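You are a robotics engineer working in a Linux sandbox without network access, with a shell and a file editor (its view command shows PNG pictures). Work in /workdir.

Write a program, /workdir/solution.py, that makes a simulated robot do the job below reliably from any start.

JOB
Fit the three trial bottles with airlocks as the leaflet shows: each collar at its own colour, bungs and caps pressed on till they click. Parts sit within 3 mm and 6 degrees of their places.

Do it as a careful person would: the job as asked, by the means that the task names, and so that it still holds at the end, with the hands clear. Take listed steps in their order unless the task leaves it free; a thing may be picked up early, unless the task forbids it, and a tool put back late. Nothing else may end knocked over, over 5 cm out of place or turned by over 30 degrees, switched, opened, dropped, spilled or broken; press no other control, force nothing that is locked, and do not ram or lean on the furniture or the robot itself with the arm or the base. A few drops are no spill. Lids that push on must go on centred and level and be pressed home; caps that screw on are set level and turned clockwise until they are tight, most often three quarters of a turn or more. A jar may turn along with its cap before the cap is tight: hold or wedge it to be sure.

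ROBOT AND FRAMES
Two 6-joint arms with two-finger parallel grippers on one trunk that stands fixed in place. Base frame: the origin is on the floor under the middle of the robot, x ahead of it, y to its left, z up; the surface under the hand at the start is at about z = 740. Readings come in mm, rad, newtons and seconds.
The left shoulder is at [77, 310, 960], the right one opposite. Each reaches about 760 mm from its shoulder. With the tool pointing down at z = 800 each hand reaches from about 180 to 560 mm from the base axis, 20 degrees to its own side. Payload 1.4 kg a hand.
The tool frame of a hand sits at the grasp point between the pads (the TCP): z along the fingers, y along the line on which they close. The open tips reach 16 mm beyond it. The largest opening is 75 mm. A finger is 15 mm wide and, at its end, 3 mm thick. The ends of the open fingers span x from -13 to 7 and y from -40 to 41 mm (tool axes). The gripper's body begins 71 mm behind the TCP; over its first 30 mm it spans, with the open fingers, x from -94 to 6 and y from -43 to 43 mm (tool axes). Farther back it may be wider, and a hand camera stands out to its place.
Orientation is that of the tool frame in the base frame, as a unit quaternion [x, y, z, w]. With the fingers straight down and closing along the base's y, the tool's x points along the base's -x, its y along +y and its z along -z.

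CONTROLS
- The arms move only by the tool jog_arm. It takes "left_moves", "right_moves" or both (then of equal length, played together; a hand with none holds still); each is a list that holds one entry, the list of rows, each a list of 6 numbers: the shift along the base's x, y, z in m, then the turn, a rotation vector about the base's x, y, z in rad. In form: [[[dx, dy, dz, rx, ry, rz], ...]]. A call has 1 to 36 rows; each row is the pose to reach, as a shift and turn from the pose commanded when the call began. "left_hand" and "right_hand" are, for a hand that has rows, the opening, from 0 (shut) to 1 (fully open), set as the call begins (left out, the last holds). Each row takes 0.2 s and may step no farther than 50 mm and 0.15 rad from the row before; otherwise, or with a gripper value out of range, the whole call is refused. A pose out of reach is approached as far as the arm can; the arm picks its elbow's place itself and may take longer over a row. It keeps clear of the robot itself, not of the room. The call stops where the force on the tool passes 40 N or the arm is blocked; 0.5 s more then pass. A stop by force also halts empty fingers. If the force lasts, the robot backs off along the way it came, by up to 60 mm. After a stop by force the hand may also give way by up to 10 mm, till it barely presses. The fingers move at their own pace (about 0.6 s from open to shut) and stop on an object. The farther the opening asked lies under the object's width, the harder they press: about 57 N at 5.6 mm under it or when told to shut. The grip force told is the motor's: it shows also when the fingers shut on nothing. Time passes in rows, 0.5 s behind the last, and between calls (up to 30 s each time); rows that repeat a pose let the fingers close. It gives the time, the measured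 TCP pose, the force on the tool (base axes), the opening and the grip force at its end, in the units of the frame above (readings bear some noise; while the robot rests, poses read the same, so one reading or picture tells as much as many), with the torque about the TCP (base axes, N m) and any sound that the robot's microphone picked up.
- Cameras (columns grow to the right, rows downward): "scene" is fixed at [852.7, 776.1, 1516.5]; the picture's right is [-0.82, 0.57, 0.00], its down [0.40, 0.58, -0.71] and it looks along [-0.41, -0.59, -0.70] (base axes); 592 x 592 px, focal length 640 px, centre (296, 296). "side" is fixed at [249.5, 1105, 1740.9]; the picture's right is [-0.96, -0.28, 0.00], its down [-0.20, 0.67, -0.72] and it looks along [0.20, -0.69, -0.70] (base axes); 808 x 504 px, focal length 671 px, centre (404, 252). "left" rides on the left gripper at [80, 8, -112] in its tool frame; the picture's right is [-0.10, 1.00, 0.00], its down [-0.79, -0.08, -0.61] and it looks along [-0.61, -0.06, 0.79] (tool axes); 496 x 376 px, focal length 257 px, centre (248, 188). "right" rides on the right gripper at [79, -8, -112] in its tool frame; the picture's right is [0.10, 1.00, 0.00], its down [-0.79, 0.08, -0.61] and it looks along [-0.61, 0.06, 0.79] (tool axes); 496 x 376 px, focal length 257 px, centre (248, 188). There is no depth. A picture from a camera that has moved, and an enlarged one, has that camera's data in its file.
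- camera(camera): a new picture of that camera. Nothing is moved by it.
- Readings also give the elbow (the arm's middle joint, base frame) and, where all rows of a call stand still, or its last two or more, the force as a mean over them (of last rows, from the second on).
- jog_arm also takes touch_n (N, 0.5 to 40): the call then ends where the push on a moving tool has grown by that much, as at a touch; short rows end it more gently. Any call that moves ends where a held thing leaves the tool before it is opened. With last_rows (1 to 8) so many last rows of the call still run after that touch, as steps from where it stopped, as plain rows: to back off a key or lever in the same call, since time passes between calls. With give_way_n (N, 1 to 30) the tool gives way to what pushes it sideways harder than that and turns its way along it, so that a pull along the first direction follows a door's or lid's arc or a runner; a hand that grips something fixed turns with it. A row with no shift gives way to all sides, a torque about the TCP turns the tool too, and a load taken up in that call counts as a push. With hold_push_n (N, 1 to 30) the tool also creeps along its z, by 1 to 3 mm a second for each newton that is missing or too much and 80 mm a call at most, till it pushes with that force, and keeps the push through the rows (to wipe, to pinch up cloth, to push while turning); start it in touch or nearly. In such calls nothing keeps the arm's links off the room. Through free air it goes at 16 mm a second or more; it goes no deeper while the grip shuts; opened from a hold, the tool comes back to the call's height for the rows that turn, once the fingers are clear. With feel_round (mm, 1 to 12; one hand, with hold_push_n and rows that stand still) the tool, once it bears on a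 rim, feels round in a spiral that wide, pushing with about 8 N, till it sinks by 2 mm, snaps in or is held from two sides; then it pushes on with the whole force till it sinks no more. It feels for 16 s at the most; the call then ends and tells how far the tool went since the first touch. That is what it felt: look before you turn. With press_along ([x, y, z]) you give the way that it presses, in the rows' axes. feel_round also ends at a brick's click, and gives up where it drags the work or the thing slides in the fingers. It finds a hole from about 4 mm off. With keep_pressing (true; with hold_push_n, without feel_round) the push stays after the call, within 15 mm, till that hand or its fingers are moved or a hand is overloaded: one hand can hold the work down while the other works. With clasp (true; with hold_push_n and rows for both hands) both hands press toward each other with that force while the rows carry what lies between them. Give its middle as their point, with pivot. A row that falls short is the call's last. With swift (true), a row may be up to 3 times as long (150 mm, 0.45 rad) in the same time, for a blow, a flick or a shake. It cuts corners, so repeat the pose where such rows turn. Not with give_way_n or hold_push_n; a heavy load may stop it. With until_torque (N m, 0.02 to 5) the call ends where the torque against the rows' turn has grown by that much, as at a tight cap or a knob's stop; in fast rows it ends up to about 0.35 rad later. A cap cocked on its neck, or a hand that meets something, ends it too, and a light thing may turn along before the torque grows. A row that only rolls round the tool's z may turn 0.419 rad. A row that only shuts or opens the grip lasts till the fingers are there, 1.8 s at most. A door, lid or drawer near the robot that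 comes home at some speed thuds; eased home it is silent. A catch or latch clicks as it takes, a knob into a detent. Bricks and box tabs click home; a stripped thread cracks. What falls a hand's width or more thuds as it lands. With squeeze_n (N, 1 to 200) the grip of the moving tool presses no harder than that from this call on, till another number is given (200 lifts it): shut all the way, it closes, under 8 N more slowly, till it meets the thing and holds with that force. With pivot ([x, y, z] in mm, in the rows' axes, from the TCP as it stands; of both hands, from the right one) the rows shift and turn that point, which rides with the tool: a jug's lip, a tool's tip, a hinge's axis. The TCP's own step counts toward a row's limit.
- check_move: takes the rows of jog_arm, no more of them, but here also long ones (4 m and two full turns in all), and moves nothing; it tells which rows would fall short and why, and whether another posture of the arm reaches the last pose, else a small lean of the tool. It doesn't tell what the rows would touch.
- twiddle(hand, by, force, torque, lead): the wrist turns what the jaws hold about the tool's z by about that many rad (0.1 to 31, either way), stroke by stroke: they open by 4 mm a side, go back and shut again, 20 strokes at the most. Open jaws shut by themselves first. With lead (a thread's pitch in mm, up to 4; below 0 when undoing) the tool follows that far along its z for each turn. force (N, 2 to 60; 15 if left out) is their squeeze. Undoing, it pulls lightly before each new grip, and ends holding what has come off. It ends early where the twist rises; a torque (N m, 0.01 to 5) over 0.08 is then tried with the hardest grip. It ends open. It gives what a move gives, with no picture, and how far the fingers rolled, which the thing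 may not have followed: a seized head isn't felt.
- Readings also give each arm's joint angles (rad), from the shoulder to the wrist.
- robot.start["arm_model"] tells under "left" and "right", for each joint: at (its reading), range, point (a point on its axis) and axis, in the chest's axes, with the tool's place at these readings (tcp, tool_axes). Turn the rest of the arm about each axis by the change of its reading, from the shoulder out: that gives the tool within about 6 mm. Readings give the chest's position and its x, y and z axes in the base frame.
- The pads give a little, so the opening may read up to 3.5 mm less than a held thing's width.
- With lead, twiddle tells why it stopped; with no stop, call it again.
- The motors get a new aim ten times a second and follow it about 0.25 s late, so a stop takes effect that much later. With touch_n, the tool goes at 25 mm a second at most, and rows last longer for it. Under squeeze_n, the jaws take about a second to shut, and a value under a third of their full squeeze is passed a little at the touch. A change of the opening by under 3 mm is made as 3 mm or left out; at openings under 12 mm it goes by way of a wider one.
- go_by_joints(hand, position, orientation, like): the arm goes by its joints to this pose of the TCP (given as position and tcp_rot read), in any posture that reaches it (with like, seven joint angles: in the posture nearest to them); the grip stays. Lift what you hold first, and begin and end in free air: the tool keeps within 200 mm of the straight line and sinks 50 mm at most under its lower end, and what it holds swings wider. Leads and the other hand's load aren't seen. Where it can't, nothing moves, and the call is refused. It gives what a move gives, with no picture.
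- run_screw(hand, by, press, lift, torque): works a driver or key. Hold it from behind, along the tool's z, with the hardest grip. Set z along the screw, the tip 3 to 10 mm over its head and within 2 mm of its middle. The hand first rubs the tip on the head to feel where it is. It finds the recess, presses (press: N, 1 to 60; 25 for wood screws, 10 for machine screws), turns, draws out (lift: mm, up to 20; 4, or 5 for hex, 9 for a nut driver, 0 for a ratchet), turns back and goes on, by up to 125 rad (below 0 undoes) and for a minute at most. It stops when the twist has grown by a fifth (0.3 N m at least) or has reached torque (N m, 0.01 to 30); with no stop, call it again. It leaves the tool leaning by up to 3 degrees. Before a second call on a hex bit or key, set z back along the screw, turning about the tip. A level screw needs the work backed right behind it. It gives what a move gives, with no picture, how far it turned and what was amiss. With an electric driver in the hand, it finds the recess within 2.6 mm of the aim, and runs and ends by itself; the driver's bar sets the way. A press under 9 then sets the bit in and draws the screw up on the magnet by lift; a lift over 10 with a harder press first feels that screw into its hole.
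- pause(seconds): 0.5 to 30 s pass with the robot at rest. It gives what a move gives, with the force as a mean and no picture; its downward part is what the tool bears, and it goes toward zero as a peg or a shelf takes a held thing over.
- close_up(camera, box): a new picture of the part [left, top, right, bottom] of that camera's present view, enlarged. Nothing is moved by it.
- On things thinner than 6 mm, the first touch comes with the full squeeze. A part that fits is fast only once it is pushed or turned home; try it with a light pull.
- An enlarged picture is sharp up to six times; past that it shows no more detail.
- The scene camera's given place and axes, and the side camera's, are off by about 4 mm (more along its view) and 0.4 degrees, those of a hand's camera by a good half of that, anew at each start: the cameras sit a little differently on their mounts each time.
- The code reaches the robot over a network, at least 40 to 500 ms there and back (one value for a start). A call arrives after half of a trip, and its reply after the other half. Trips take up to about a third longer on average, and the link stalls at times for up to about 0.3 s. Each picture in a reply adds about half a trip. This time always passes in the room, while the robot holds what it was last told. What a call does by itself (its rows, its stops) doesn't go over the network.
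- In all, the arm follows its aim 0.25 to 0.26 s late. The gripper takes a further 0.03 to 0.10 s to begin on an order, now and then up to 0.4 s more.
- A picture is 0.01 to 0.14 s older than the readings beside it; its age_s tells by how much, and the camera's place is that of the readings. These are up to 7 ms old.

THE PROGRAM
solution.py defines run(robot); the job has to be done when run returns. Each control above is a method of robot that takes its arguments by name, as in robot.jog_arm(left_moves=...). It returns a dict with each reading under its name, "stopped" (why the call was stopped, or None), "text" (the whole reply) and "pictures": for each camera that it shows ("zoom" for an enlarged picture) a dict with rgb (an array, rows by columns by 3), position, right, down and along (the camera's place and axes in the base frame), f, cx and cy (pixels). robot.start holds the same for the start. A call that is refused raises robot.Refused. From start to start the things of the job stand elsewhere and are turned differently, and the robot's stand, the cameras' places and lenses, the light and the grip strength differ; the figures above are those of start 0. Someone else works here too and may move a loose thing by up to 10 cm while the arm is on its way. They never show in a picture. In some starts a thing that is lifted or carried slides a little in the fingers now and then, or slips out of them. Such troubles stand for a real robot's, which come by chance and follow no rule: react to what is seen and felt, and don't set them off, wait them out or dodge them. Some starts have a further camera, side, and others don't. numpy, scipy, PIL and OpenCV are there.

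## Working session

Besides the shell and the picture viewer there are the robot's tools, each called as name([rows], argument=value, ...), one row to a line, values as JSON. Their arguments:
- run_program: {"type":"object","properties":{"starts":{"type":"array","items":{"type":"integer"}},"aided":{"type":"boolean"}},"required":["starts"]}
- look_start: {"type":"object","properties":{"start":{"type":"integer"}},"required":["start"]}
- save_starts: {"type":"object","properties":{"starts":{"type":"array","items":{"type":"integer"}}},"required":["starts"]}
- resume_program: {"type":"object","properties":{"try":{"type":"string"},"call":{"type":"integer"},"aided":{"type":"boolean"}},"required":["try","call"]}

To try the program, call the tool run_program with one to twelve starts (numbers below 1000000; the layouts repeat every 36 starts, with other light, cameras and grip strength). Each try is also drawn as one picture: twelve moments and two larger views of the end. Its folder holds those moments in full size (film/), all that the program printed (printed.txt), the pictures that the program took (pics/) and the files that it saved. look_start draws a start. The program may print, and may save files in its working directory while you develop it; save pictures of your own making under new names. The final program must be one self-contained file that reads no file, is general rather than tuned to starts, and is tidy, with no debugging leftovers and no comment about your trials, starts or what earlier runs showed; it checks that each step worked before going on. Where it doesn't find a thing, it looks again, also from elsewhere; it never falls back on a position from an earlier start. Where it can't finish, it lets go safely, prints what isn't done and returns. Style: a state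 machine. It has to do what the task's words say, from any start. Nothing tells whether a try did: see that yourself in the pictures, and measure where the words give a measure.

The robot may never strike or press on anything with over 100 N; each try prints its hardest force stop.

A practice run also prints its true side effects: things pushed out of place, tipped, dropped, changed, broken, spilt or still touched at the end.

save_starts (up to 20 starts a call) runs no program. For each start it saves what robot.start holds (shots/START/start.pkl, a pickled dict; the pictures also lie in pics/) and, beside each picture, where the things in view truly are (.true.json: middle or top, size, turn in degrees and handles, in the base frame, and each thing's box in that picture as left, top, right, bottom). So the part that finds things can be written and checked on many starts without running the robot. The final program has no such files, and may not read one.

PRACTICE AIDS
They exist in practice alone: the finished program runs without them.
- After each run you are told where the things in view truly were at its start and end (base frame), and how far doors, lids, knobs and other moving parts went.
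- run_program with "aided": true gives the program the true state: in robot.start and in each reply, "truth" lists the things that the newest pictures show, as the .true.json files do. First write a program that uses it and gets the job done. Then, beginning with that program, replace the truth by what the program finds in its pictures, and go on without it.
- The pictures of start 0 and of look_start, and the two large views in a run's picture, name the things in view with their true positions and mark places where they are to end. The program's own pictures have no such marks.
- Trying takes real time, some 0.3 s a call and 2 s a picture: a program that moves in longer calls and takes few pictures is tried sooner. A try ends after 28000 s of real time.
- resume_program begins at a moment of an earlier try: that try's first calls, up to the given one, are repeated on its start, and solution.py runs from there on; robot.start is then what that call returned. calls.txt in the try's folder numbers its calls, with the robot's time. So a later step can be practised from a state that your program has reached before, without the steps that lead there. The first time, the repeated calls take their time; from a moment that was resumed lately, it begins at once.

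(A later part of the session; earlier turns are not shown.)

```bash
cd /workdir; cat src/65_grasping* src/70_rig*
```

```text
SPINS = turn(UP, np.arange(24) * np.pi / 12)
GRIP_SLANTS = np.array([0, 12, 24, 36, 45, 54, 65, 78, 90, 105, 118, 130, 140, 148]) * DEG
FINGER_ROOM, RELEASE_ROOM, LIFT, HOVER, REGRIP_COST = 5.5, 4.0, 45.0, 16.0, 9.0
PRESS_OPENING = 18.0
SUPPORTS = ("table", "board")


@dataclass
class Grips:
    """Ways to hold a part: the tool's poses in its frame, the widths gripped, how far the tool
    has to back off to be well clear of it, and a cost for holding it poorly."""
    tools: np.ndarray
    widths: np.ndarray
    backs: np.ndarray
    costs: np.ndarray

    def __getitem__(self, index):
        return Grips(self.tools[index], self.widths[index], self.backs[index], self.costs[index])


def backing(shape, tool):
    return 50 - apply(inverse(tool), shape.corners)[:, 2].min()


@cache
def grips_for(kind):
    """Pinches across a part's axis at all slants to it, and for short parts from end to end."""
    part, found = PARTS[kind], []
    slants, middle = np.r_[GRIP_SLANTS, -GRIP_SLANTS[1:]], part.shape.height / 2
    for radius, low, high, heights, depths in part.bands:
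        axis = (np.arange(low, high, 0.5)[:, None] - middle) * UP
        fingers = FINGER_BALLS + [0, radius, 0, 0]
        balls = np.vstack([fingers, HAND_BALLS + [0, 0, 0, 8], CAMERA_BALL + [0, 0, 0, 8]])
        for slant, height, depth in itertools.product(slants, heights, depths):
            tool = shift((height - middle) * UP) @ turn(EY, np.pi + slant) @ shift(-depth * UP)
            x, _, z = apply(inverse(tool), axis).T
            contact = 0.5 * ((z < 15.7) & (z > -12) & (x < 5) & (x > 0.83 * z - 19)).sum()
            if contact >= 3.5 and (part.shape.distance(apply(tool, balls[:, :3])) - balls[:, 3]).min() > -0.6:
                cost = 7 * max(1 - contact / 10, 0) + 0.1 * max(depth - 9, 0) + abs(height - middle) / 30
                found.append((tool, 2 * radius, backing(part.shape, tool), cost))
    if 20 < part.shape.height < 66:
        for roll, depth in itertools.product((-0.5, 0.5), (6, 12)):
            tool = turn(EY, np.pi / 2) @ turn(UP, roll * np.pi) @ shift(-depth * UP)
            found.append((tool, part.shape.height, backing(part.shape, tool), 6))
    return Grips(*map(np.array, zip(*found)))


def held_grip(arm):
    """The one grip that an arm has on its part."""
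    tool = inverse(arm.held.pose)
    width = max(arm.held_width + 1, arm.width)
    return Grips(tool[None], np.array([width]), np.array([backing(arm.held.shape, tool)]), np.zeros(1))


def fingertip(tool):
    """The point between the finger tips that is lowest in a pose of the tool."""
    return np.array([np.clip(-60 * tool[2, 0], -7, 6.5), 0, 16])


def presses_for(shape):
    """Ways to set the finger tips on the middle of a part's top."""
    slants = np.arange(-54, 55, 6) * DEG
    tools = np.array([shift(shape.height / 2 * UP) @ tool @ shift(-fingertip(tool))
                      for tool in turn(EY, np.pi + slants)])
    wrist_levers = apply(tools, -TOOL - WRIST * UP)[:, 0]
    return Grips(tools, np.full(len(tools), PRESS_OPENING), np.full(len(tools), 40.0), abs(wrist_levers) / 15)


@dataclass
class Reach:
    """For each grip, the cost of the best tool pose at some site, and that pose."""
    costs: np.ndarray
    tools: np.ndarray


def reach(arm, site, grips, obstacles, room, lift, bases=(), near=None, reserve=0.2):
    """How well an arm can hold a part at a site, back off from it, and lift it from there.

    The fingers stand `room` off the part. They may come close to the supports and the bases.
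    `near` is a posture to keep to, and `reserve` the room that the joints should have left.
    """
    tools = site @ SPINS @ grips.tools[:, None]
    tilts = np.arccos(np.clip(-tools[..., 2, 2], -1, 1))
    costs = np.full(tilts.shape, np.inf)
    rows, columns = np.nonzero(tilts < 100 * DEG)
    rows, columns = (index[arm.solve(tools[rows, columns])[1] > 0.02] for index in (rows, columns))
    poses, backs = tools[rows, columns], grips.backs[rows, None] * UP
    joints, limits = arm.solve(np.array([poses, poses @ shift(-0.3 * backs), poses @ shift(-backs),
                                         shift(lift * UP) @ poses]))
    usable = limits.min(0) > 0.1 * reserve
    rows, columns, joints, limits = rows[usable], columns[usable], joints[:, usable], limits.min(0)[usable]
    if len(rows):
        centres, radii = arm.balls(joints, grips.widths[rows] + 2 * room)
        centres, radii = centres[:, :, :-len(UPPER_ARM_BALLS)], radii[:-len(UPPER_ARM_BALLS)]
        radii = radii + np.clip(0.35 * (radii - 2), 0, 7)
        close = [thing for thing in obstacles if thing.kind in SUPPORTS or thing in bases]
        loose = [thing for thing in obstacles if thing.kind in PARTS and thing not in close]
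        fixed = [thing for thing in obstacles if thing not in close + loose]
        ground = clearance(centres[0], radii, close, 3.0)
        loose, fixed = (clearance(centres, radii, things, 9.0).min(0) for things in (loose, fixed))
        cost = (2 * (tilts[rows, columns] / (45 * DEG)) ** 2 + 25 * reserve * np.maximum(1 - limits / reserve, 0) ** 2
                + 0.5 * (3 - ground) + 10 * (1 - loose / 9) ** 2 + 12 * (1 - fixed / 9) ** 2
                + abs(joints[0, :, 5]) * 0.3 + (0 if near is None else travel(near, joints[2]) / 60))
        costs[rows, columns] = np.where((ground > 0.7) & (fixed > 0.5) & (loose > -8), cost, np.inf)
    best = np.arange(len(costs)), costs.argmin(1)
    return Reach(costs[best], tools[best])


def reach_seat(arm, bench, job, grips, spare=2.0):
    """How well an arm can fit a part with each grip, and watch it go in.

    `spare` is the room wanted between the finger tips and the rim that the part goes into.
    """
    part, base = PARTS[job[0]], bench.base(*job)
    site = bench.seat(*job) @ shift(part.drop * UP)
    beneath = [thing for (_, colour), thing in bench.fitted.items() if colour == job[1]]
    obstacles = [thing for thing in bench.obstacles() if not (part.drop and thing is base)]
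    found = reach(arm, site, grips, obstacles, RELEASE_ROOM, part.depth - part.drop + HOVER + 15, beneath + [base],
                  reserve=0.4)
    slants = np.arccos(np.clip(-grips.tools[:, 2, 2], -1, 1))
    hidden = unit(apply(grips.tools, arm.mount[:3, 3]))[:, 2] > np.cos(21 * DEG)
    found.costs += 4 * hidden + 0.7 * (slants / (45 * DEG)) ** 2
    found.costs[abs(grips.tools[:, 2, 1]) > 0.5] = np.inf
    if job[0] in ("body", "bell"):
        tips = apply(grips.tools, [(-7, 0, 16), (6.5, 0, 16), (-22, 0, -2), (6.5, 0, -12)])[..., 2].min(1)
        found.costs[tips + part.shape.height / 2 < part.depth - part.drop + spare] = np.inf
    return found


def rest_sites(bench, thing, tilts):
    """Poses in which a part could be put down to be gripped anew, with a cost for each."""
    others = [other for other in bench.things() if other is not thing and other.kind != "board"]
    for spot, tilt in itertools.product(bench.free_spots(thing), tilts):
        for heading in np.arange(8 if tilt % 180 else 1) * np.pi / 4:
            there = resting(thing.kind, spot, heading, tilt * DEG)
            gap = clearance(there.corners, 0, others, 20.0)
            if gap > 9:
                yield there.pose, (20 - gap) / 4 + 3 * (tilt > 0) + 10 * (tilt > 0 and thing.kind == "cap")


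@dataclass
class Route:
    """The first leg of a part's way: who takes it how, and to which seat or else which rest."""
    cost: float
    thing: Thing
    arm: Arm
    width: float
    back: float
    tool: np.ndarray
    job: tuple = None
    rest: np.ndarray = None


class Router:
    """Finds the cheapest way to a seat for parts of one kind, by way of rests if that pays."""

    def __init__(self, arms, bench, kind):
        self.arms, self.bench, self.grips = arms, bench, grips_for(kind)
        self.jobs = [job for job in bench.due() if job[0] == kind]
        self.seats = np.array([[reach_seat(arm, bench, job, self.grips).costs for arm in arms]
                               for job in self.jobs])
        self.rests = None

    def survey_rests(self, thing):
        """The rests, and the cost of going on by each of them for each arm and grip."""
        obstacles = [other for other in self.bench.obstacles() if other is not thing]
        sites = list(rest_sites(self.bench, thing, PARTS[thing.kind].rests))
        there = np.array([[reach(arm, site, self.grips, obstacles, FINGER_ROOM, LIFT).costs for arm in self.arms]
                          for site, _ in sites]).reshape(-1, *self.seats.shape[1:])
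        onward, extras = self.seats.min(0), REGRIP_COST + np.array([cost for _, cost in sites])
        for _ in range(2):
            remaining = (there + self.grips.costs + onward).min((1, 2), initial=np.inf)
            by_rest = 0.5 * there + (extras + remaining)[:, None, None]
            onward = np.minimum(onward, by_rest.min(0, initial=np.inf))
        self.rests = [site for site, _ in sites], by_rest

    def route(self, thing, keep=None):
        """The cheapest Route for a loose part; `keep` is an arm that already looks at it."""
        obstacles = [other for other in self.bench.obstacles() if other is not thing]
        tilt = angle_between(thing.axis, UP)
        site = leaning(thing.place, np.arctan2(thing.axis[1], thing.axis[0]), tilt)
        if tilt < 4 * DEG:
            site = site @ turn(UP, -np.arctan2(thing.axis[1], thing.axis[0]))
        picks = [reach(arm, site, self.grips, obstacles, FINGER_ROOM, LIFT, near=arm.joints if arm is keep else None)
                 for arm in self.arms]
        costs = np.array([pick.costs + 5 * (keep not in (None, arm)) for pick, arm in zip(picks, self.arms)])
        costs = costs + self.grips.costs
        totals = costs + self.seats
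        if totals.min() > costs.min() + REGRIP_COST + self.seats.min() + 4:
            if self.rests is None:
                self.survey_rests(thing)
            totals = np.concatenate([totals, costs + self.rests[1]])
        goal, hand, grip = np.unravel_index(totals.argmin(), totals.shape)
        raised = apply(shift(14 * UP) @ thing.pose, thing.shape.surface(8))
        covered = clearance(raised, 0, [other for other in self.bench.loose if other is not thing]) < -3
        route = Route(totals.min() + 30 * covered, thing, self.arms[hand], self.grips.widths[grip],
                      self.grips.backs[grip], picks[hand].tools[grip])
        if goal < len(self.jobs):
            route.job = self.jobs[goal]
        else:
            route.rest = self.rests[0][goal - len(self.jobs)]
        return route
# ---------------------------------------------------------------------------------------------
# The two arms and the scene camera, working together
# ---------------------------------------------------------------------------------------------

class Rig:
    """Moves the arms about among the things on the bench, and takes pictures of them."""

    def __init__(self, robot, bench):
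        self.bench = bench
        self.arms = [Arm(robot, "left"), Arm(robot, "right")]
        self.scene, self.watcher = Camera(robot, "scene"), None

    def other(self, arm):
        return self.arms[arm is self.arms[0]]

    def space(self, arm):
        return Space(arm, self.bench.obstacles() + [self.other(arm).bulk()])

    def move(self, arm, joints):
        """Take an arm to these joint angles by a free way."""
        for _ in range(2):
            space = self.space(arm)
            way = space.path(arm.joints, joints, 20) or space.path(arm.joints, joints, 9)
            if way is None:
                raise Hitch(f"the {arm.name} arm has no free way")
            if arm.go(way):
                return
        raise Hitch(f"the {arm.name} arm was stopped on its way")

    def bring(self, arm, pose):
        """Take an arm's tool to a pose by a free way, with the other arm parked."""
        self.park(self.other(arm))
        self.move(arm, arm.solve(pose)[0])

    def withdraw(self, arm):
        """Draw a hand away from whatever it is near, by the straight way that gains most room."""
        space, pose = self.space(arm), arm.pose()
        if space.gaps(arm.joints[None])[0] < 15 or arm.adrift:
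            back = -pose[:3, 2]
            ways = np.array([shift(np.outer((10, 25, 40), way)) @ pose for way in (back, UP, unit(back + UP))])
            joints, room = arm.solve(ways)
            merits = [space.gaps(way).sum() for way in joints] - 1000 * (room.min(1) < 0)
            arm.glide(ways[merits.argmax(), -1], 8)

    def park(self, arm):
        home = np.array([arm.side * 1.0, -0.2, 1.75, 1.2, 0, 0])
        self.watcher = None
        if travel(arm.joints, home) > 30:
            self.move(arm, home)

    def screens(self, camera):
        """The parts of the robot that may stand before a camera."""
        return (self.bench.trunk + [arm.bulk() for arm in self.arms if arm is not camera]
                + [finger for arm in self.arms for finger in arm.fingers()])

    def shoot(self, camera, points=None, border=0.0):
        """A view of these points (or the whole picture); None if they are out of its sight."""
        window = None if points is None else camera.window(points, border)
        if window is None and points is not None:
            return None
        view = camera.take(window)
        view.doubt, view.screens = 4.0 if camera is self.scene else 4.5, self.screens(camera)
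        return view

    def views(self, arm, points, border):
        """A hand's view of these points, which sets the frame, and those of other cameras that see them."""
        own = self.shoot(arm, points, border)
        if own is None:
            raise Hitch(f"the work is out of the {arm.name} hand's sight")
        own.doubt = 0.05
        cameras = [camera for camera in (self.watcher,) if camera not in (None, arm)]
        if self.scene.present().shows(points, self.screens(self.scene)).mean() > (0.6 if cameras else 0.2):
            cameras.append(self.scene)
        others = [self.shoot(camera, points, border + 6) for camera in cameras]
        return [own] + [view for view in others if view is not None]

    def watch(self, arm, points):
        """Bring the other hand to where it sees these points across this hand's line of sight."""
        watcher, sight = self.other(arm), unit(points.mean(0) - arm.present().eye)
        backed = arm.bulk(arm.solve(arm.pose() @ shift(-50 * UP))[0])
        space = Space(watcher, self.bench.obstacles() + [arm.bulk(), backed])
        joints, shown, _ = space.viewpoints(points, (190, 240, 300, 380), np.array([35, 50, 62, 74, 84]) * DEG, 42)
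        rays = points.mean(0) - (watcher.pose(joints) @ watcher.mount)[:, :3, 3]
        lever = np.cross(unit(rays), sight)[:, 2] if abs(sight[2]) < 0.8 else norm(np.cross(unit(rays), sight))
        merits = 2 * shown + 1.5 * abs(lever) - norm(rays) / 600 - travel(watcher.joints, joints) / 4000
        merits += space.gaps(joints, 45.0) / 60
        for best in np.argsort(-merits)[:3]:
            way = self.space(watcher).path(watcher.joints, joints[best], 25)
            if shown[best] > 0.5 and way is not None and watcher.go(way):
                self.watcher = watcher
                return

    def sight_stand(self, camera, lean):
        """Fit the stand in a new picture, sought afresh if the camera may lean; or (None, None)."""
        stand = self.bench.stand
        view = self.shoot(camera, stand.corners, 15 + 450 * lean)
        if view is None:
            return None, None
        view.doubt = 0.01
        return view, find_stand(view, None if lean else stand, lean)

    def pin_stand(self):
        """Find the stand, in the scene picture or else from a hand, and pin the world to it."""
        tries = [(self.scene, None)] + [(arm, x) for x in (380, 520) for arm in self.arms]
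        for camera, x in tries:
            if x is not None:
                self.face(camera, grid((x - 100, x + 100), (50, 300), [TABLE_TOP]))
            view = self.shoot(camera)
            seen = find_stand(view, None, 0 if x is None else 6 * DEG)
            if seen is not None:
                top = view.on_level(view.project(apply(seen.thing.pose, 15 * UP)), TABLE_TOP + 30)
                heading = np.arctan2(seen.thing.pose[1, 0], seen.thing.pose[0, 0])
                self.bench.stand = seen.thing.at(leaning(top - 15 * UP, heading))
                return
            if x is not None:
                self.park(camera)
        raise Hitch("the stand was not found")

    def calibrate_scene(self):
        view, seen = self.sight_stand(self.scene, 0.0)
        if seen is not None:
            self.scene.learn(view, seen, self.bench.stand)

    def calibrate(self, arm):
        """Learn an arm's errors by looking at the stand from postures far apart."""
        joints, shown, _ = self.space(arm).viewpoints(
            self.bench.stand.corners * [1, 1, 0] + (TABLE_TOP + 32) * UP,
            (250, 330, 410, 500), np.array([10, 25, 40, 52, 62]) * DEG)
        usable, merit = shown >= min(0.5, shown.max()), 8 * shown - travel(arm.joints, joints) / 300
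        nearest = np.full(len(joints), np.inf)
        for _ in range(11):
            chosen = joints[merit.argmax()]
            nearest = np.minimum(nearest, norm((joints - chosen) * [1, 1, 1, 1, 1.3, 0.6]))
            merit = nearest * (usable + 0.01)
            try:
                self.move(arm, chosen)
            except Hitch:
                continue
            if arm.mount is arm.told_mount and not arm.check_mount():
                continue
            known = len(arm.sightings)
            view, seen = self.sight_stand(arm, (6 if known == 0 else 3 if known < 3 else 0) * DEG)
            if seen is not None:
                arm.learn(view, seen, self.bench.stand)
            if len(arm.sightings) >= 7:
                break
        if len(arm.sightings) < 3:
            raise Hitch(f"the {arm.name} hand could not see the stand")

    def face(self, arm, points, distances=(340, 400, 460, 540), slants=(5, 15, 25, 35, 45)):
        """Bring a hand's camera to where it shows these points best, from above if it can."""
        joints, shown, slant = self.space(arm).viewpoints(points, distances, np.array(slants) * DEG)
        if not len(joints):
            raise Hitch(f"the {arm.name} hand has no place to look from")
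        self.move(arm, joints[np.argmax(shown - 0.35 * slant - travel(arm.joints, joints) / 8000)])

    def sweep(self, arm):
        """Pictures of an arm's side of the table, strip by strip."""
        middle, views = 470 if arm.side > 0 else -110, []
        for x in (290, 470, 650):
            tiles = [grid((x - 90, x + 90), (y - 95, y + 95), [TABLE_TOP + 45])
                     for y in middle + np.array([-190, 0, 190])]
            try:
                self.face(arm, np.vstack(tiles))
            except Hitch:
                continue
            views += [self.shoot(arm, tile, 20) for tile in tiles] + [self.shoot(arm)]
        self.park(arm)
        return [view for view in views if view is not None]

    def overview(self):
        """Pictures of the table from the scene camera."""
        views = [self.shoot(self.scene, grid((x - 140, x + 140), (y - 180, y + 180), [TABLE_TOP + 20]))
                 for x in (330, 600) for y in (-160, 190, 540)] + [self.shoot(self.scene)]
        return [view for view in views if view is not None]
```

```bash
cd /workdir; cat src/75_looking* src/80_job*
```

```text
# ---------------------------------------------------------------------------------------------
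# Close looks at the work in hand
# ---------------------------------------------------------------------------------------------

def solid(things):
    """Those things whose shapes are known well enough to tell what they hide."""
    return [thing for thing in things if thing.kind != "kit"]


def pinched(part):
    """A part in the tool's frame, centred and set straight as flat fingers do it."""
    across = part.axis[1]
    lean = np.cross(part.axis, np.sign(across) * EY if abs(across) > 0.8 else unit(part.axis * [1, 0, 1]))
    return part.at(nudge(part.pose, np.r_[-part.place[1] * EY, lean]))


def as_seen(arm):
    """The held part where it is now, flattened as much as the fingers' opening shows."""
    load = arm.load()
    if load.kind == "bung" and abs(arm.held.axis[1]) < 0.5:
        load.shape = Squashed(BUNG, arm.held.pose[1, :3], np.clip((arm.width + 0.7) / (2 * BUNG.radius), 0.5, 1))
    return load


def in_fingers(arm, shifts, turn_about_y):
    """A prior on a held part: it may slide between the fingers and turn about their line."""
    return leeway((shifts, 0.4, shifts), np.array([0.7 * DEG, turn_about_y, 0.7 * DEG]), arm.pose())


def regard(arm, view, others=()):
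    """Find anew how the held part sits in the fingers; returns how sure that is."""
    arm.held = pinched(arm.held)
    load, tool = as_seen(arm), arm.pose()
    pivot, towards = tool @ shift(10 * UP), unit(view.eye - load.place)
    guesses = [load.at(shift(nearer * towards) @ pivot @ turn(EY, angle) @ inverse(pivot) @ load.pose)
               for angle in np.array([0, -7, 7, -15, 15, -26, 26]) * DEG for nearer in (0, -4, 4)]
    coarse = view.around(load.place, load.shape.bound + 25, 45 / load.shape.bound)
    guesses = sorted((coarse.slide(guess, 9, others) for guess in guesses), key=lambda guess: -guess.score)[:3]
    guesses = [load] + [load.at(tool @ pinched(guess.at(inverse(tool) @ guess.pose)).pose) for guess in guesses]
    seen = max((fit(guess, in_fingers(arm, 3, 6 * DEG), [view], (2, 1.5, 1, 1, 0.7, 0.5), others)
                for guess in guesses), key=merit)
    arm.held = arm.held.at(inverse(tool) @ seen.thing.pose)
    return merit(seen)


def sight_loose(rig, arm, thing):
    """A loose part as it truly lies. A small difference is put down to the arm's error."""
    others = solid(other for other in rig.bench.things() if other is not thing)
    seen = look_closely(thing, rig.views(arm, thing.corners, 22), others)
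    if merit(seen) < PARTS[thing.kind].sure:
        raise Hitch(f"the {thing.kind} is not where it was")
    found = grounded(seen.thing, others)
    moved = (found.place - thing.place) * [1, 1, 0]
    if norm(moved) < 10:
        found = found.at(shift(-moved) @ found.pose)
    arm.trim = arm.trim + found.place - seen.thing.place
    return found


def footing(bench, job):
    """A job's base in one with all that is firmly under it, and the things that may hide them."""
    base = bench.base(*job)
    firm = [bench.fitted.get((kind, job[1])) for kind in ("bottle", "bung", "body") if kind != job[0]]
    firm = [thing for thing in firm if thing is not None and thing.place[2] <= base.place[2]] or [base]
    others = [thing for thing in (bench.stand, *bench.fitted.values())
              if thing not in firm and thing is not bench.fitted.get(job)]
    return as_one(firm, base), others


def as_one(things, lead):
    """Things joined into one, with the kind and pose of the leading one."""
    return Thing(lead.kind, Stack([thing.at(inverse(lead.pose) @ thing.pose) for thing in things]), lead.pose)


def ranged(part, base, eye, view, others):
    """The part moved along its line from an eye, to where a view across that line shows it by its base."""
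    ways = np.arange(-9, 9.1, 0.6)[:, None] * unit(part.place - eye)
    coarse = view.around(part.place - 30 * UP, 80, 1.8)
    slides = square(int(2.5 * view.doubt * coarse.scale(base.place)))
    on_base = coarse.agreement(base, slides, others + [part])
    likeliest = np.argsort(-on_base)[:15]
    slides = slides[likeliest] + (coarse.project(part.place + ways) - coarse.project(part.place))[:, None]
    on_part = coarse.agreement(part, slides.reshape(-1, 2), others + [base]).reshape(len(ways), -1)
    scores = (on_part + on_base[likeliest]).max(1) - 0.001 * norm(ways) ** 2
    return part.at(shift(ways[scores.argmax()]) @ part.pose)


def fit_on_base(rig, part, prior, base, views, others):
    """The Fits of a part and its base in all views, from where the first view has them."""
    if rig.watcher is not None and len(views) > 1:
        part = ranged(part, base, views[0].eye, views[1], others)
    return fit_together([part, base], [prior, leeway(2.5, 0.7 * DEG)], views, (2, 1.5, 1, 0.7, 0.5), others)


def views_of_seat(rig, arm, job, part):
    """Views of a part, its seat and the bottle's shoulder."""
    return rig.views(arm, np.vstack([part.corners, part.at(rig.bench.seat(*job)).corners,
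                                     circle_points(rig.bench.seat("bottle", job[1])[:3, 3] + 10 * UP, 26, 9)[0]]), 9)


def misplacement(thing, view, middle, others):
    """The shift by which a view shows a thing off the place where it is thought to be."""
    return shift(view.around(middle, 90, 1.6).slide(thing, 9, others).place - thing.place)


def sight_base(rig, arm, job):
    """Fit the held part and its base together; returns the seat's pose as this arm sees it."""
    (base, others), load = footing(rig.bench, job), arm.load()
    views = views_of_seat(rig, arm, job, load)
    moved = misplacement(base, views[0], load.place - 40 * UP, others + [load])
    base, *others = (thing.at(moved @ thing.pose) for thing in (base, *others))
    regard(arm, views[0], others + [base])
    load, base = fit_on_base(rig, as_seen(arm), in_fingers(arm, 1.5, 3 * DEG), base, views, others)
    arm.held = arm.held.at(inverse(arm.pose()) @ load.thing.pose)
    if merit(base) < 0.2:
        raise Hitch(f"the {base.thing.kind} for the {job[0]} is not where it was")
    return rig.bench.seat_on(base.thing.pose, job)


def sight_seated(rig, arm, job):
    """Fit a part that has been let go together with its base; returns its Fit and the seat's pose."""
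    (base, others), part = footing(rig.bench, job), rig.bench.fitted[job]
    views = views_of_seat(rig, arm, job, part)
    moved = misplacement(as_one([part, base], part), views[0], part.place - 20 * UP, others)
    part, base, *others = (thing.at(moved @ thing.pose) for thing in (part, base, *others))
    part, base = fit_on_base(rig, part, leeway(3, 4 * DEG), base, views, others)
    return part, rig.bench.seat_on(base.thing.pose, job)
# ---------------------------------------------------------------------------------------------
# The job, as a state machine
# ---------------------------------------------------------------------------------------------

MOST_STEPS, MOST_HITCHES_IN_A_ROW = 900, 4
PRESS_FORCES = (12, 20, 28, 36, 45, 55)


class Job:
    """Each state is a method that does one step, checks it, and returns the next state."""

    def __init__(self, robot):
        self.bench = Bench()
        self.rig = Rig(robot, self.bench)
        self.refusal = robot.Refused
        self.router = self.route = self.arm = self.seat = self.origin = self.sought = None
        self.calibrated, self.hitches, self.tries, self.above = False, 0, 0, 0.0

    def run(self):
        state = self.calibrate
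        for _ in range(MOST_STEPS):
            state = self.step(state)
            if state is None:
                return
        self.finish()

    def step(self, state):
        try:
            return state()
        except (Hitch, self.refusal) as hitch:
            print(f"Trying again: {hitch}.")
            if isinstance(hitch, Slip):
                self.sought = hitch.part
            self.hitches += 1
            return self.recover if self.hitches < MOST_HITCHES_IN_A_ROW else self.finish

    def calibrate(self):
        rig = self.rig
        for arm in rig.arms:
            rig.park(arm)
        rig.pin_stand()
        rig.calibrate_scene()
        for arm in rig.arms:
            rig.calibrate(arm)
            rig.park(arm)
        offset = shift(np.mean([arm.errors[6:9] for arm in rig.arms], axis=0))
        self.bench.trunk = [thing.at(offset @ thing.pose) for thing in TRUNK]
        self.calibrated = True
        return self.survey

    def survey(self):
        rig, bench = self.rig, self.bench
        views = rig.sweep(rig.arms[0]) + rig.sweep(rig.arms[1]) + rig.overview()
        if bench.furniture is UNSURVEYED:
            bench.furniture = find_furniture(views, bench.stand)
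        bench.loose = []
        bench.loose = find_parts([kind for kind, _ in bench.unfitted()], views, bench.things(), bench.bounds())
        return self.choose

    def choose(self):
        """Decide which part is moved next, by which arm, and where to."""
        for arm in self.rig.arms:
            arm.trim = np.zeros(3)
        self.sought = None
        kinds = dict.fromkeys(kind for kind, _ in self.bench.due())
        if not kinds:
            return self.finish
        routers = {kind: Router(self.rig.arms, self.bench, kind) for kind in kinds}
        routes = [routers[thing.kind].route(thing) for thing in self.bench.loose if thing.kind in kinds]
        route = min(routes, key=lambda route: route.cost, default=None)
        if route is None or not np.isfinite(route.cost):
            raise Hitch(f"no {' or '.join(kinds)} is in reach")
        self.route, self.router = route, routers[route.thing.kind]
        return self.approach

    def approach(self):
        """Bring the hand before the part, and look again till the grip is settled."""
        rig, loose = self.rig, self.bench.loose
        for _ in range(4):
            route = self.route
            arm, self.arm, self.sought = route.arm, route.arm, route.thing
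            arm.grip(route.width + 2 * FINGER_ROOM)
            rig.bring(arm, route.tool @ shift(-route.back * UP))
            thing = self.sought = loose[loose.index(route.thing)] = sight_loose(rig, arm, route.thing)
            self.route = self.router.route(thing, keep=arm)
            if not np.isfinite(self.route.cost):
                raise Hitch(f"the {thing.kind} can't be gripped")
            ready = arm.solve(self.route.tool @ shift(-self.route.back * UP))[0]
            if self.route.arm is arm and travel(arm.joints, ready) < 25 and self.route.width == route.width:
                return self.pick
        raise Hitch(f"the {thing.kind} would not stay in place")

    def pick(self):
        arm, route, thing = self.arm, self.route, self.route.thing
        before = route.tool @ shift((4 - route.back + 30) * UP)
        if not (arm.settle(before, 1.5) and arm.glide(route.tool, 7, touching=True)):
            raise Hitch(f"the hand was stopped before the {thing.kind}")
        if arm.short_of(route.tool) @ route.tool[:3, 2] > 4:
            raise Hitch(f"the fingers did not get round the {thing.kind}")
        arm.grip(0, PARTS[thing.kind].squeeze)
        if not -6 < arm.width - route.width < 3:
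            raise Hitch(f"the {thing.kind} is not in the grip")
        arm.held, arm.held_width = pinched(thing.at(inverse(arm.pose()) @ thing.pose)), arm.width
        self.bench.loose.remove(thing)
        self.origin, self.tries, arm.snaps = thing.pose, 0, 0
        if not arm.glide(shift(LIFT * UP) @ arm.pose()):
            raise Hitch(f"the {thing.kind} could not be lifted")
        arm.trim = np.zeros(3)
        return self.carry

    def carry(self):
        """See how the part sits in the fingers, and take it to above its seat or rest."""
        arm, route, rig = self.arm, self.route, self.rig
        view = rig.shoot(arm, arm.load().corners, 10) or rig.shoot(arm)
        view.doubt = 0.05
        regard(arm, view)
        grip, part = held_grip(arm), PARTS[arm.held.kind]
        if route.job is None:
            found, height = reach(arm, route.rest, grip, self.bench.obstacles(), RELEASE_ROOM, LIFT), LIFT - 14
        else:
            found, height = reach_seat(arm, self.bench, route.job, grip, -2), part.depth - part.drop + HOVER
        if not np.isfinite(found.costs[0]):
            raise Hitch(f"the {arm.held.kind} sits badly in the grip")
        route.tool, route.back = found.tools[0], grip.backs[0]
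        rig.bring(arm, shift((height + 14) * UP) @ route.tool)
        arm.descend(shift(height * UP) @ route.tool)
        if route.job is None:
            return self.put_down
        return self.watch if part.fine else self.align

    def watch(self):
        """Bring the free hand's camera to bear on the gap between the part and its base."""
        load = self.arm.load()
        foot = apply(load.pose, -load.shape.height / 2 * UP)
        self.rig.watch(self.arm, np.vstack([circle_points(foot - down * UP, 19, 12)[0] for down in (0, 16, 45)]))
        return self.align

    def gauge(self):
        """Look how far the held part's foot is beside and above its seat, and how much it leans."""
        self.seat = sight_base(self.rig, self.arm, self.route.job)
        part, foot = inverse(self.seat) @ self.arm.load().pose, -self.arm.held.shape.height / 2 * UP
        off = apply(part, foot) - foot
        return norm(off[:2]), off[2], angle_between(part[:3, 2], UP)

    def goal(self, height):
        """The tool's pose that holds the part straight over its seat, as last seen."""
        seat, load = self.seat @ shift(height * UP), self.arm.load()
        seated = nudge(load.pose, np.r_[seat[:3, 3] - load.place, np.cross(load.axis, seat[:3, 2])])
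        return seated @ inverse(self.arm.held.pose)

    def align(self):
        """Bring the part to just over its seat, by sight."""
        arm, part = self.arm, PARTS[self.arm.held.kind]
        for look in range(9):
            beside, self.above, lean = self.gauge()
            lenience = 1 + 0.12 * look
            if beside < part.aim * lenience and lean < 2.2 * DEG * lenience and 1 < self.above - part.depth < 18:
                return self.insert
            gain = 0.75 if look and beside < 3 else 1
            arm.descend(nudge(arm.pose(), gain * twist_between(arm.pose(), self.goal(part.depth + 7))))
        raise Hitch(f"the {self.arm.held.kind} could not be aimed at its seat")

    def insert(self):
        """Lower the part into its seat, stage by stage; if it is held up, lift it and aim again."""
        arm, part = self.arm, PARTS[self.arm.held.kind]
        for _ in range(4):
            end = max(part.drop + 1.5 * part.clicks, min(self.above, part.depth + 2) - 11)
            way = self.above - end
            arm.creep(-way * self.seat[:3, 2])
            beside, self.above, lean = self.gauge()
            if beside > 3.5 or lean > 9 * DEG:
                break
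            if self.above < part.drop + part.near:
                return self.release
            if self.above - end > 4.5:
                break
        self.tries += 1
        arm.creep((part.depth + 14 - self.above) * UP, 7)
        if self.tries > 3:
            raise Hitch(f"the {arm.held.kind} would not go in")
        arm.descend(self.goal(part.depth + 9))
        return self.align if self.rig.watcher else self.watch

    def release(self):
        arm, job = self.arm, self.route.job
        arm.grip(self.route.width + 2 * RELEASE_ROOM)
        self.bench.mark_fitted(*job)
        arm.glide(arm.pose() @ shift(-self.route.back * UP))
        return self.press if PARTS[job[0]].clicks and not arm.snaps else self.check

    def press(self):
        """Press a bung or cap home with the finger tips, straight down, till it clicks."""
        bench, job = self.bench, self.route.job
        part, options = bench.fitted[job], []
        presses = presses_for(part.shape)
        for arm in self.rig.arms:
            found = reach(arm, part.pose, presses, [thing for thing in bench.obstacles() if thing is not part], 0, 20,
                          near=arm.joints if arm is self.arm else None)
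            costs = found.costs + presses.costs + 3 * (arm is not self.arm)
            options.append((costs.min(), arm, inverse(part.pose) @ found.tools[costs.argmin()]))
        cost, arm, touch = min(options, key=lambda option: option[0])
        if not np.isfinite(cost):
            raise Hitch(f"the {part.kind} can't be pressed")
        self.arm = arm
        self.rig.bring(arm, shift(32 * UP) @ part.pose @ touch)
        arm.grip(PRESS_OPENING)
        seen, _ = sight_seated(self.rig, arm, job)
        tool = shift(seen.thing.place - part.place) @ part.pose @ touch
        arm.settle(shift(8 * UP) @ tool, 1.5)
        arm.glide(shift(-UP) @ tool, 4, touching=True)
        arm.snaps = 0
        for aim in [arm.leaning_aim(fingertip(tool), -force * UP) for force in PRESS_FORCES]:
            if not arm.jog(arm.timed([arm.aim, aim], 8) + [aim]) or arm.snaps:
                break
        arm.glide(shift(32 * UP) @ tool, 8)
        if not arm.snaps:
            raise Hitch(f"the {part.kind} did not click")
        return self.check

    def check(self):
        """Look whether the part sits as it should."""
        job = self.route.job
        seen, seat = sight_seated(self.rig, self.arm, job)
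        self.hitches = 0
        return self.choose

    def put_down(self):
        arm, route = self.arm, self.route
        arm.glide(shift(8 * UP) @ route.tool, 8)
        arm.glide(shift(-2 * UP) @ route.tool, 3, touching=True)
        self.bench.loose.append(arm.held.at(route.rest))
        arm.grip(route.width + 2 * RELEASE_ROOM)
        arm.glide(arm.pose() @ shift(-route.back * UP))
        return self.choose

    def recover(self):
        """Get clear after a hitch, and look for what may have moved."""
        if self.arm is not None and self.arm.held is not None:
            return self.set_aside
        for arm in self.rig.arms:
            self.rig.withdraw(arm)
        if not self.calibrated:
            return self.calibrate
        return self.survey if self.hitches > 1 or self.sought is None else self.search

    def set_aside(self):
        """Choose a place to put the held part down at."""
        arm, bench = self.arm, self.bench
        self.rig.withdraw(arm)
        grip, tilts = held_grip(arm), PARTS[arm.held.kind].rests + PARTS[arm.held.kind].tilts * (self.hitches > 1)
        sites = [(self.origin, 5.0), *rest_sites(bench, arm.held, tilts)]
        costs = [reach(arm, site, grip, bench.obstacles(), RELEASE_ROOM, LIFT).costs[0] + cost for site, cost in sites]
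        self.route.job, self.route.rest = None, sites[np.argmin(costs)][0]
        return self.carry

    def search(self):
        """Look for the sought part round where it was last."""
        rig, bench, thing = self.rig, self.bench, self.sought
        bench.loose = [other for other in bench.loose if other is not thing]
        x, y, _ = thing.place
        area = grid((x - 125, x + 125), (y - 125, y + 125), [TABLE_TOP + 25])
        rig.face(self.arm, area, (300, 360, 420, 500))
        views = [rig.shoot(self.arm, (area + corner) / 2, 25) for corner in area] + [rig.shoot(self.arm)]
        rig.park(self.arm)
        views = [view for view in views + [rig.shoot(rig.scene, area, 20)] if view is not None]
        found = find_parts([thing.kind], views, bench.things(), (area[0, :2] - 25, area[-1, :2] + 25))
        if not found or found[0].score < PARTS[thing.kind].sure:
            return self.survey
        bench.loose += found
        return self.choose

    def finish(self):
        for arm in self.rig.arms:
            self.rig.park(arm)


def run(robot):
    Job(robot).run()
```

```bash
cd /workdir; cat dev/drive.py dev/use.sh dev/s.py dev/m.py dev/o.sh dev/build.py dev/ed.py dev/z.py; ls dev runs | head -120
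```

```text
"""Development driver: logs, overlays and checkpoints round the Job."""
import lib,pickle,time,os,sys,json,traceback
from lib import *
np.set_printoptions(precision=1,suppress=True,linewidth=200)
U=np.array([1,1,1,57.3,57.3,57.3])
class Proxy:
    def __init__(s,robot): s.r=robot;s.start=robot.start;s.Refused=robot.Refused;s.n=0;s.last=None
    def __getattr__(s,k):
        if k.startswith('__'): raise AttributeError(k)
        def call(**kw): s.n+=1;s.last=getattr(s.r,k)(**kw);return s.last
        return call
def remake(picture,pose,doubt,screens,slack=None):
    v=View(picture,pose);v._slack=slack;v.doubt=doubt;v.screens=screens;return v
class Pk(pickle.Pickler):
    def reducer_override(s,o):
        if isinstance(o,View): return remake,(dict(rgb=o.rgb,f=o.focal,cx=o.centre[0],cy=o.centre[1]),o.pose,o.doubt,o.screens,getattr(o,'_slack',None))
        return NotImplemented
    def persistent_id(s,o):
        if isinstance(o,Proxy): return 'robot'
        if isinstance(o,type) and o.__name__=='Refused': return 'refused'
        if o is UNSURVEYED: return 'UNSURVEYED'
        if isinstance(o,(Lathe,Block)): return next((k for k,v in vars(lib).items() if v is o),None)
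def unpickle(f,robot=None):
    class Up(pickle.Unpickler):
        def persistent_load(s,k): return robot if k=='robot' else getattr(robot,'Refused',KeyError) if k=='refused' else getattr(lib,k)
    return Up(open(f,'rb')).load()
def slacked(v,u):
    if not isinstance(getattr(v,'_slack',None),tuple): return u
    m,sl=v._slack;o=u-v.project(m);return u+sl[:2]*v.scale(m)+sl[2]*o+sl[3]*o[::-1]*[-1,1]
def overlay(name,things,views,others=()):
    ims=[]
    for v in views:
        im=v.rgb.copy()
        for i,t in enumerate(things):
            for u in v.outline(t,t.shape.step*1.3,list(others)+[x for x in things if x is not t])[1]:
                u=slacked(v,u);cv2.circle(im,(int(u[0]),int(u[1])),1,[(0,255,0),(255,0,255),(0,255,255)][i%3],-1)
        ims.append(cv2.resize(im,None,fx=376/im.shape[0],fy=376/im.shape[0],interpolation=cv2.INTER_AREA))
    if ims: cv2.imwrite(name,np.hstack(ims)[...,::-1])
_ee=lib.edge_equations
def _ee2(thing,view,middle,slack,reach,others): view._slack=(middle,slack);return _ee(thing,view,middle,slack,reach,others)
lib.edge_equations=_ee2
def run(robot):
    out=open('out.txt','w');R=Proxy(robot);os.makedirs('ov',exist_ok=True);os.makedirs('ck',exist_ok=True)
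    def P(*a): print(*a,file=out,flush=True)
    lib.print=lambda *a:(P('##',*a),print(*a))
    cfg=json.load(open('/workdir/tmp/cfg.json')) if os.path.exists('/workdir/tmp/cfg.json') else {}
    if robot.start['clock']>1:
        job,name,R.n=unpickle(cfg['resume'],R);state=getattr(job,name);exec(cfg.get('patch',''))
    else: job=Job(R);state=job.calibrate
    cur=[''];JL=[]
    jog=Arm.jog
    def jog2(a,path,**kw):
        q0,a0=a.joints,a.aim
        try: return jog(a,path,**kw)
        finally:
            JL.append((R.n,cur[0],sys._getframe(1).f_code.co_name,a.name,q0,a0,np.array(path),a.joints))
            t=a.reply['text'];extra=[l for l in t.split('\n') if not l.startswith(('left_','right_','clock','chest','left joints','right joints','stops so far'))]
            if extra or cur[0] in cfg.get('verbose',[]):
                P('    jog',R.n,a.name[0],a.pose()[:3,3],'lag',twist_between(a.pose(),a.pose(path[-1]))[:3],'F',np.array(a.reply[a.name+'_force']),'w',a.width,a.reply[a.name+'_grip_force'],*extra)
    Arm.jog=jog2
    rg=lib.regard
    def rg2(a,view,others=()):
        h=a.held;m=rg(a,view,others)
        if cur[0]=='carry' or norm(twist_between(h.pose,a.held.pose)*U)>3: P('    regard',R.n,h.kind,'m%.2f'%m,'d',twist_between(h.pose,a.held.pose)*U)
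        if cur[0]=='carry': overlay('ov/%04d_regard.jpg'%R.n,[lib.as_seen(a)],[view])
        return m
    lib.regard=rg2
    ft=lib.fit_together;last=[None]
    def ft2(things,pr,views,reaches,others=()):
        F=ft(things,pr,views,reaches,others);last[0]=(things,F,views,others)
        if {sys._getframe(1).f_code.co_name,sys._getframe(2).f_code.co_name if len(things)==1 and sys._getframe(2).f_code.co_name=='look_closely' else ''}&{'fit_on_base','look_closely'}:
            nm='%04d_%s_%s'%(R.n,cur[0],F[0].thing.kind.split()[-1]);overlay('ov/%s.jpg'%nm,[f.thing for f in F],views,others)
            Pk(open('ov/%s.pkl'%nm,'wb')).dump((things,F,views,others))
            P('    fit',R.n,*['%s m%.2f/%d'%(f.thing.kind,merit(f),f.seen) for t,f in zip(things,F)],
              *(['d',twist_between(things[0].pose,F[0].thing.pose)*U] if len(F)==1 else ['rel',apply(inverse(job.bench.seat_on(F[1].thing.pose,job.route.job)),F[0].thing.place),'%.1f deg'%(angle_between(F[0].thing.axis,F[1].thing.axis)/DEG),'base',F[1].thing.place-job.bench.base(*job.route.job).place,'%.1f'%(angle_between(UP,F[1].thing.axis)/DEG)]))
        return F
    lib.fit_together=ft2
    fp=lib.find_parts
    def fp2(w,V,known,b):
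        if len(V)>15 and not os.path.exists('data.pkl'):
            pickle.dump(([('scene' if v.size[0]==592 else 'hand',v.picture,v.pose,v.screens[4:]) for v in V],job.bench.stand.pose,{a.name:(a.errors,a.sightings,a.mount) for a in job.rig.arms},job.rig.scene.errors),open('data.pkl','wb'))
        r=fp(w,V,known,b);P('    found',len(V),'; '.join('%s %s t%d %.2f'%(t.kind,t.place.round().astype(int),angle_between(t.axis,UP)/DEG,t.score) for t in r));return r
    lib.find_parts=fp2
    t0=time.time()
    while state is not None:
        cur[0]=state.__name__;n0=R.n
        if cur[0] in('choose','align','insert','recover','carry','press','check','survey'): Pk(open('ck/%04d_%s.pkl'%(R.n,cur[0]),'wb')).dump((job,cur[0],R.n))
        P('%s call %d t=%.0f real=%.0f cpu=%.0f'%(cur[0],R.n,max(a.reply['clock'] for a in job.rig.arms),time.time()-t0,time.process_time()))
        state=job.step(state);r=job.route
        if cur[0] in('choose','approach') and r is not None and state is not None and state.__name__!='recover':
            P('    route %s %s t%d %s cost %.1f slant %d tilt %d back %d trim %s ->'%(r.thing.kind,r.thing.place,angle_between(r.thing.axis,UP)/DEG,r.arm.name,r.cost,angle_between(-r.tool[:3,2],r.thing.axis)/DEG,angle_between(-r.tool[:3,2],UP)/DEG,r.back,r.arm.trim),r.job or r.rest[:3,2:].T.ravel())
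        if cfg.get('until') and len(job.bench.fitted)>=cfg['until'] and state is not None and state.__name__=='choose': state=job.finish
    pickle.dump(JL,open('jogs.pkl','wb'))
    P('END fitted',len(job.bench.fitted),'hitches',job.hitches,'real=%.0f cpu=%.0f'%(time.time()-t0,time.process_time()))
def zoom(things,v,others=(),half=42,k=5.,at=None,dots=True):
    at=things[0].place if at is None else at
    s=v.scale(at);c=slacked(v,v.project(at));up=unit(v.project(at+UP)-v.project(at));A=np.array([[-up[1],up[0]],-up])
    g=np.stack(np.meshgrid(*[np.arange(-half,half,1/k)]*2),-1);im=sample(v.rgb,c+s*g@A).copy()
    for i,t in enumerate(things if dots else []):
        for u in v.outline(t,1.5,list(others)+[x for x in things if x is not t])[1]:
            u=slacked(v,u);p=((u-c)/s@A.T+half)*k
            cv2.circle(im,(int(p[0]),int(p[1])),1,[(0,255,0),(255,0,255),(0,255,255)][i%3],-1)
    return im[...,::-1]
#!/bin/bash
# use.sh MODULE SECONDS: point solution.py at a dev module, under a wall-clock alarm
cd /workdir; python3 dev/build.py
cat > solution.py <<X
import sys,signal;sys.path.insert(0,'/workdir/dev')
def _late(*a): raise SystemExit('alarm')
signal.signal(signal.SIGALRM,_late);signal.alarm($2)
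from $1 import run
X
"""Short summary of runs: s.py NNN"""
import sys,glob,re
for d in sorted(glob.glob('/workdir/runs/%s*'%sys.argv[1])):
    try: L=open(d+'/out.txt').read().split('\n')
    except OSError: continue
    print('==',d.split('/')[-1]);line=[];looks=0;last=None;st=None
    for l in L:
        m=re.match(r'(\w+) call (\d+)',l)
        if m:
            st=m[1];call=m[2]
            if st=='pick': line.append('%s%s:%s'%(last[0],call,last[1]));looks=0
            if st in('release',): line[-1]+='/%d'%looks
            if st in('survey','search','put_down','set_aside'): line.append('<%s>'%st)
        m=re.match(r'\s+route (?:\w+ )?(\w+) \[.*\] t(\d+) (\w)\w+ cost (\S+) slant (\d+)',l)
        if m: last=(m[1][:3],'%s%s%s'%(m[3],m[5],'t'+m[2] if int(m[2])>8 else ''))
        if l.startswith('    fit') and st in('align','insert'): looks+=1
        if l.startswith('##'): line.append('\n   !!%s %s %s\n'%(call,st,l[3:].replace('Trying again: ','')))
        if l.startswith('END'): line.append('\n'+l)
    print(' '.join(line))
import sys,glob,cv2,numpy as np
d=glob.glob('/workdir/runs/%s*'%sys.argv[1])[0];ims=[]
for n in sys.argv[2:]:
    f=[x for x in sorted(glob.glob(d+'/ov/*.jpg')) if int(x.split('/')[-1][:4])>=int(n)][0];im=cv2.imread(f);cv2.putText(im,f.split('/')[-1][:-4],(4,16),0,.5,(0,0,255),1);ims.append(im)
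w=max(i.shape[1] for i in ims);ims=[np.pad(i,((0,0),(0,w-i.shape[1]),(0,0))) for i in ims]
if len(ims)>3 and w<1000:
    ims+=[ims[0]*0]*(len(ims)%2);ims=[np.hstack(ims[i:i+2]) for i in range(0,len(ims),2)]
cv2.imwrite('/workdir/tmp/m.jpg',np.vstack(ims))
#!/bin/bash
cat /workdir/runs/$1*/out.txt | cut -c1-170 | grep -v '^\(pick\|carry\|release\|approach\|align\|insert\|watch\|choose\|check\|press\) '
import glob,sys
def source(): return '\n\n'.join(open(f).read().rstrip('\n')+'\n' for f in sorted(glob.glob('/workdir/src/[0-9]*.py')))
def load():
    s=source();open('/workdir/dev/lib.py','w').write(s)
if __name__=='__main__':
    load()
    if len(sys.argv)>1: open('/workdir/solution.py','w').write(source())
def sub(f,a,b):
    f='/workdir/src/'+f if '/' not in f else f
    s=open(f).read();assert s.count(a)==1,(f,a,s.count(a));open(f,'w').write(s.replace(a,b))
def between(f,a,b,new):
    f='/workdir/src/'+f if '/' not in f else f
    s=open(f).read();i=s.index(a);j=len(s) if b is None else s.index(b,i+1);open(f,'w').write(s[:i]+new+s[j:])
from drive import *
import glob
d=glob.glob('/workdir/runs/%s*'%sys.argv[1])[0];cols=[];half=float(os.environ.get('H',36));up=float(os.environ.get('UP',-12));nv=int(os.environ.get('V',2))
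k=min(7,1400/(2*half*(len(sys.argv)-2)),380/(2*half))
for n in sys.argv[2:]:
    f=sorted(glob.glob(d+'/ov/%04d_*.pkl'%int(n)))[-1];th,F,V,O=unpickle(f);T=[x.thing for x in F]
    ims=[zoom(T,v,O,half,k,T[0].place+up*UP,not os.environ.get('RAW')).copy() for v in V[:nv]];ims+=[ims[0]*0]*(nv-len(ims))
    cv2.putText(ims[0],n,(4,16),0,.5,(0,0,255),1);cols.append(np.vstack(ims))
cv2.imwrite('/workdir/tmp/m.jpg',np.hstack(cols))
dev:
__pycache__
beam.py
build.py
cal1.py
cal2.py
collect.py
data.py
drive.py
e.py
ed.py
exp1.py
fit0.py
hand1.py
hand2.py
kin0.py
leaf.py
lib.py
m.py
m1.py
o.sh
own1.py
own2.py
own3.py
play.py
play2.py
play3.py
plot.py
probe1.py
probe2.py
probe3.py
prof.py
prof2.py
s.py
st.py
t_b.py
t_c.py
t_d.py
t_furn.py
t_inf.py
t_parts.py
t_route.py
t_stand.py
t_stand2.py
t_stiff.py
t_vp.py
tools_montage.py
tools_truth.py
top.py
use.sh
util.py
v1.py
z.py

runs:
003_start7
004_start0
005_start23
005_start7
006_start0
006_start6
007_start0
008_start0
009_start0
009_start6
010_start8
011_start18
011_start2
011_start21
011_start33
012_start33
013_start2
014_start2
015_start2
016_start0
016_start12
016_start21
016_start27
016_start33
016_start7
017_start7
018_start7
019_start7
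020_start7
021_start7
022_start7
023_start7
024_start7
025_start7
026_start7
027_start7
028_start7
029_start1
029_start10
029_start3
029_start4
029_start5
029_start9
```

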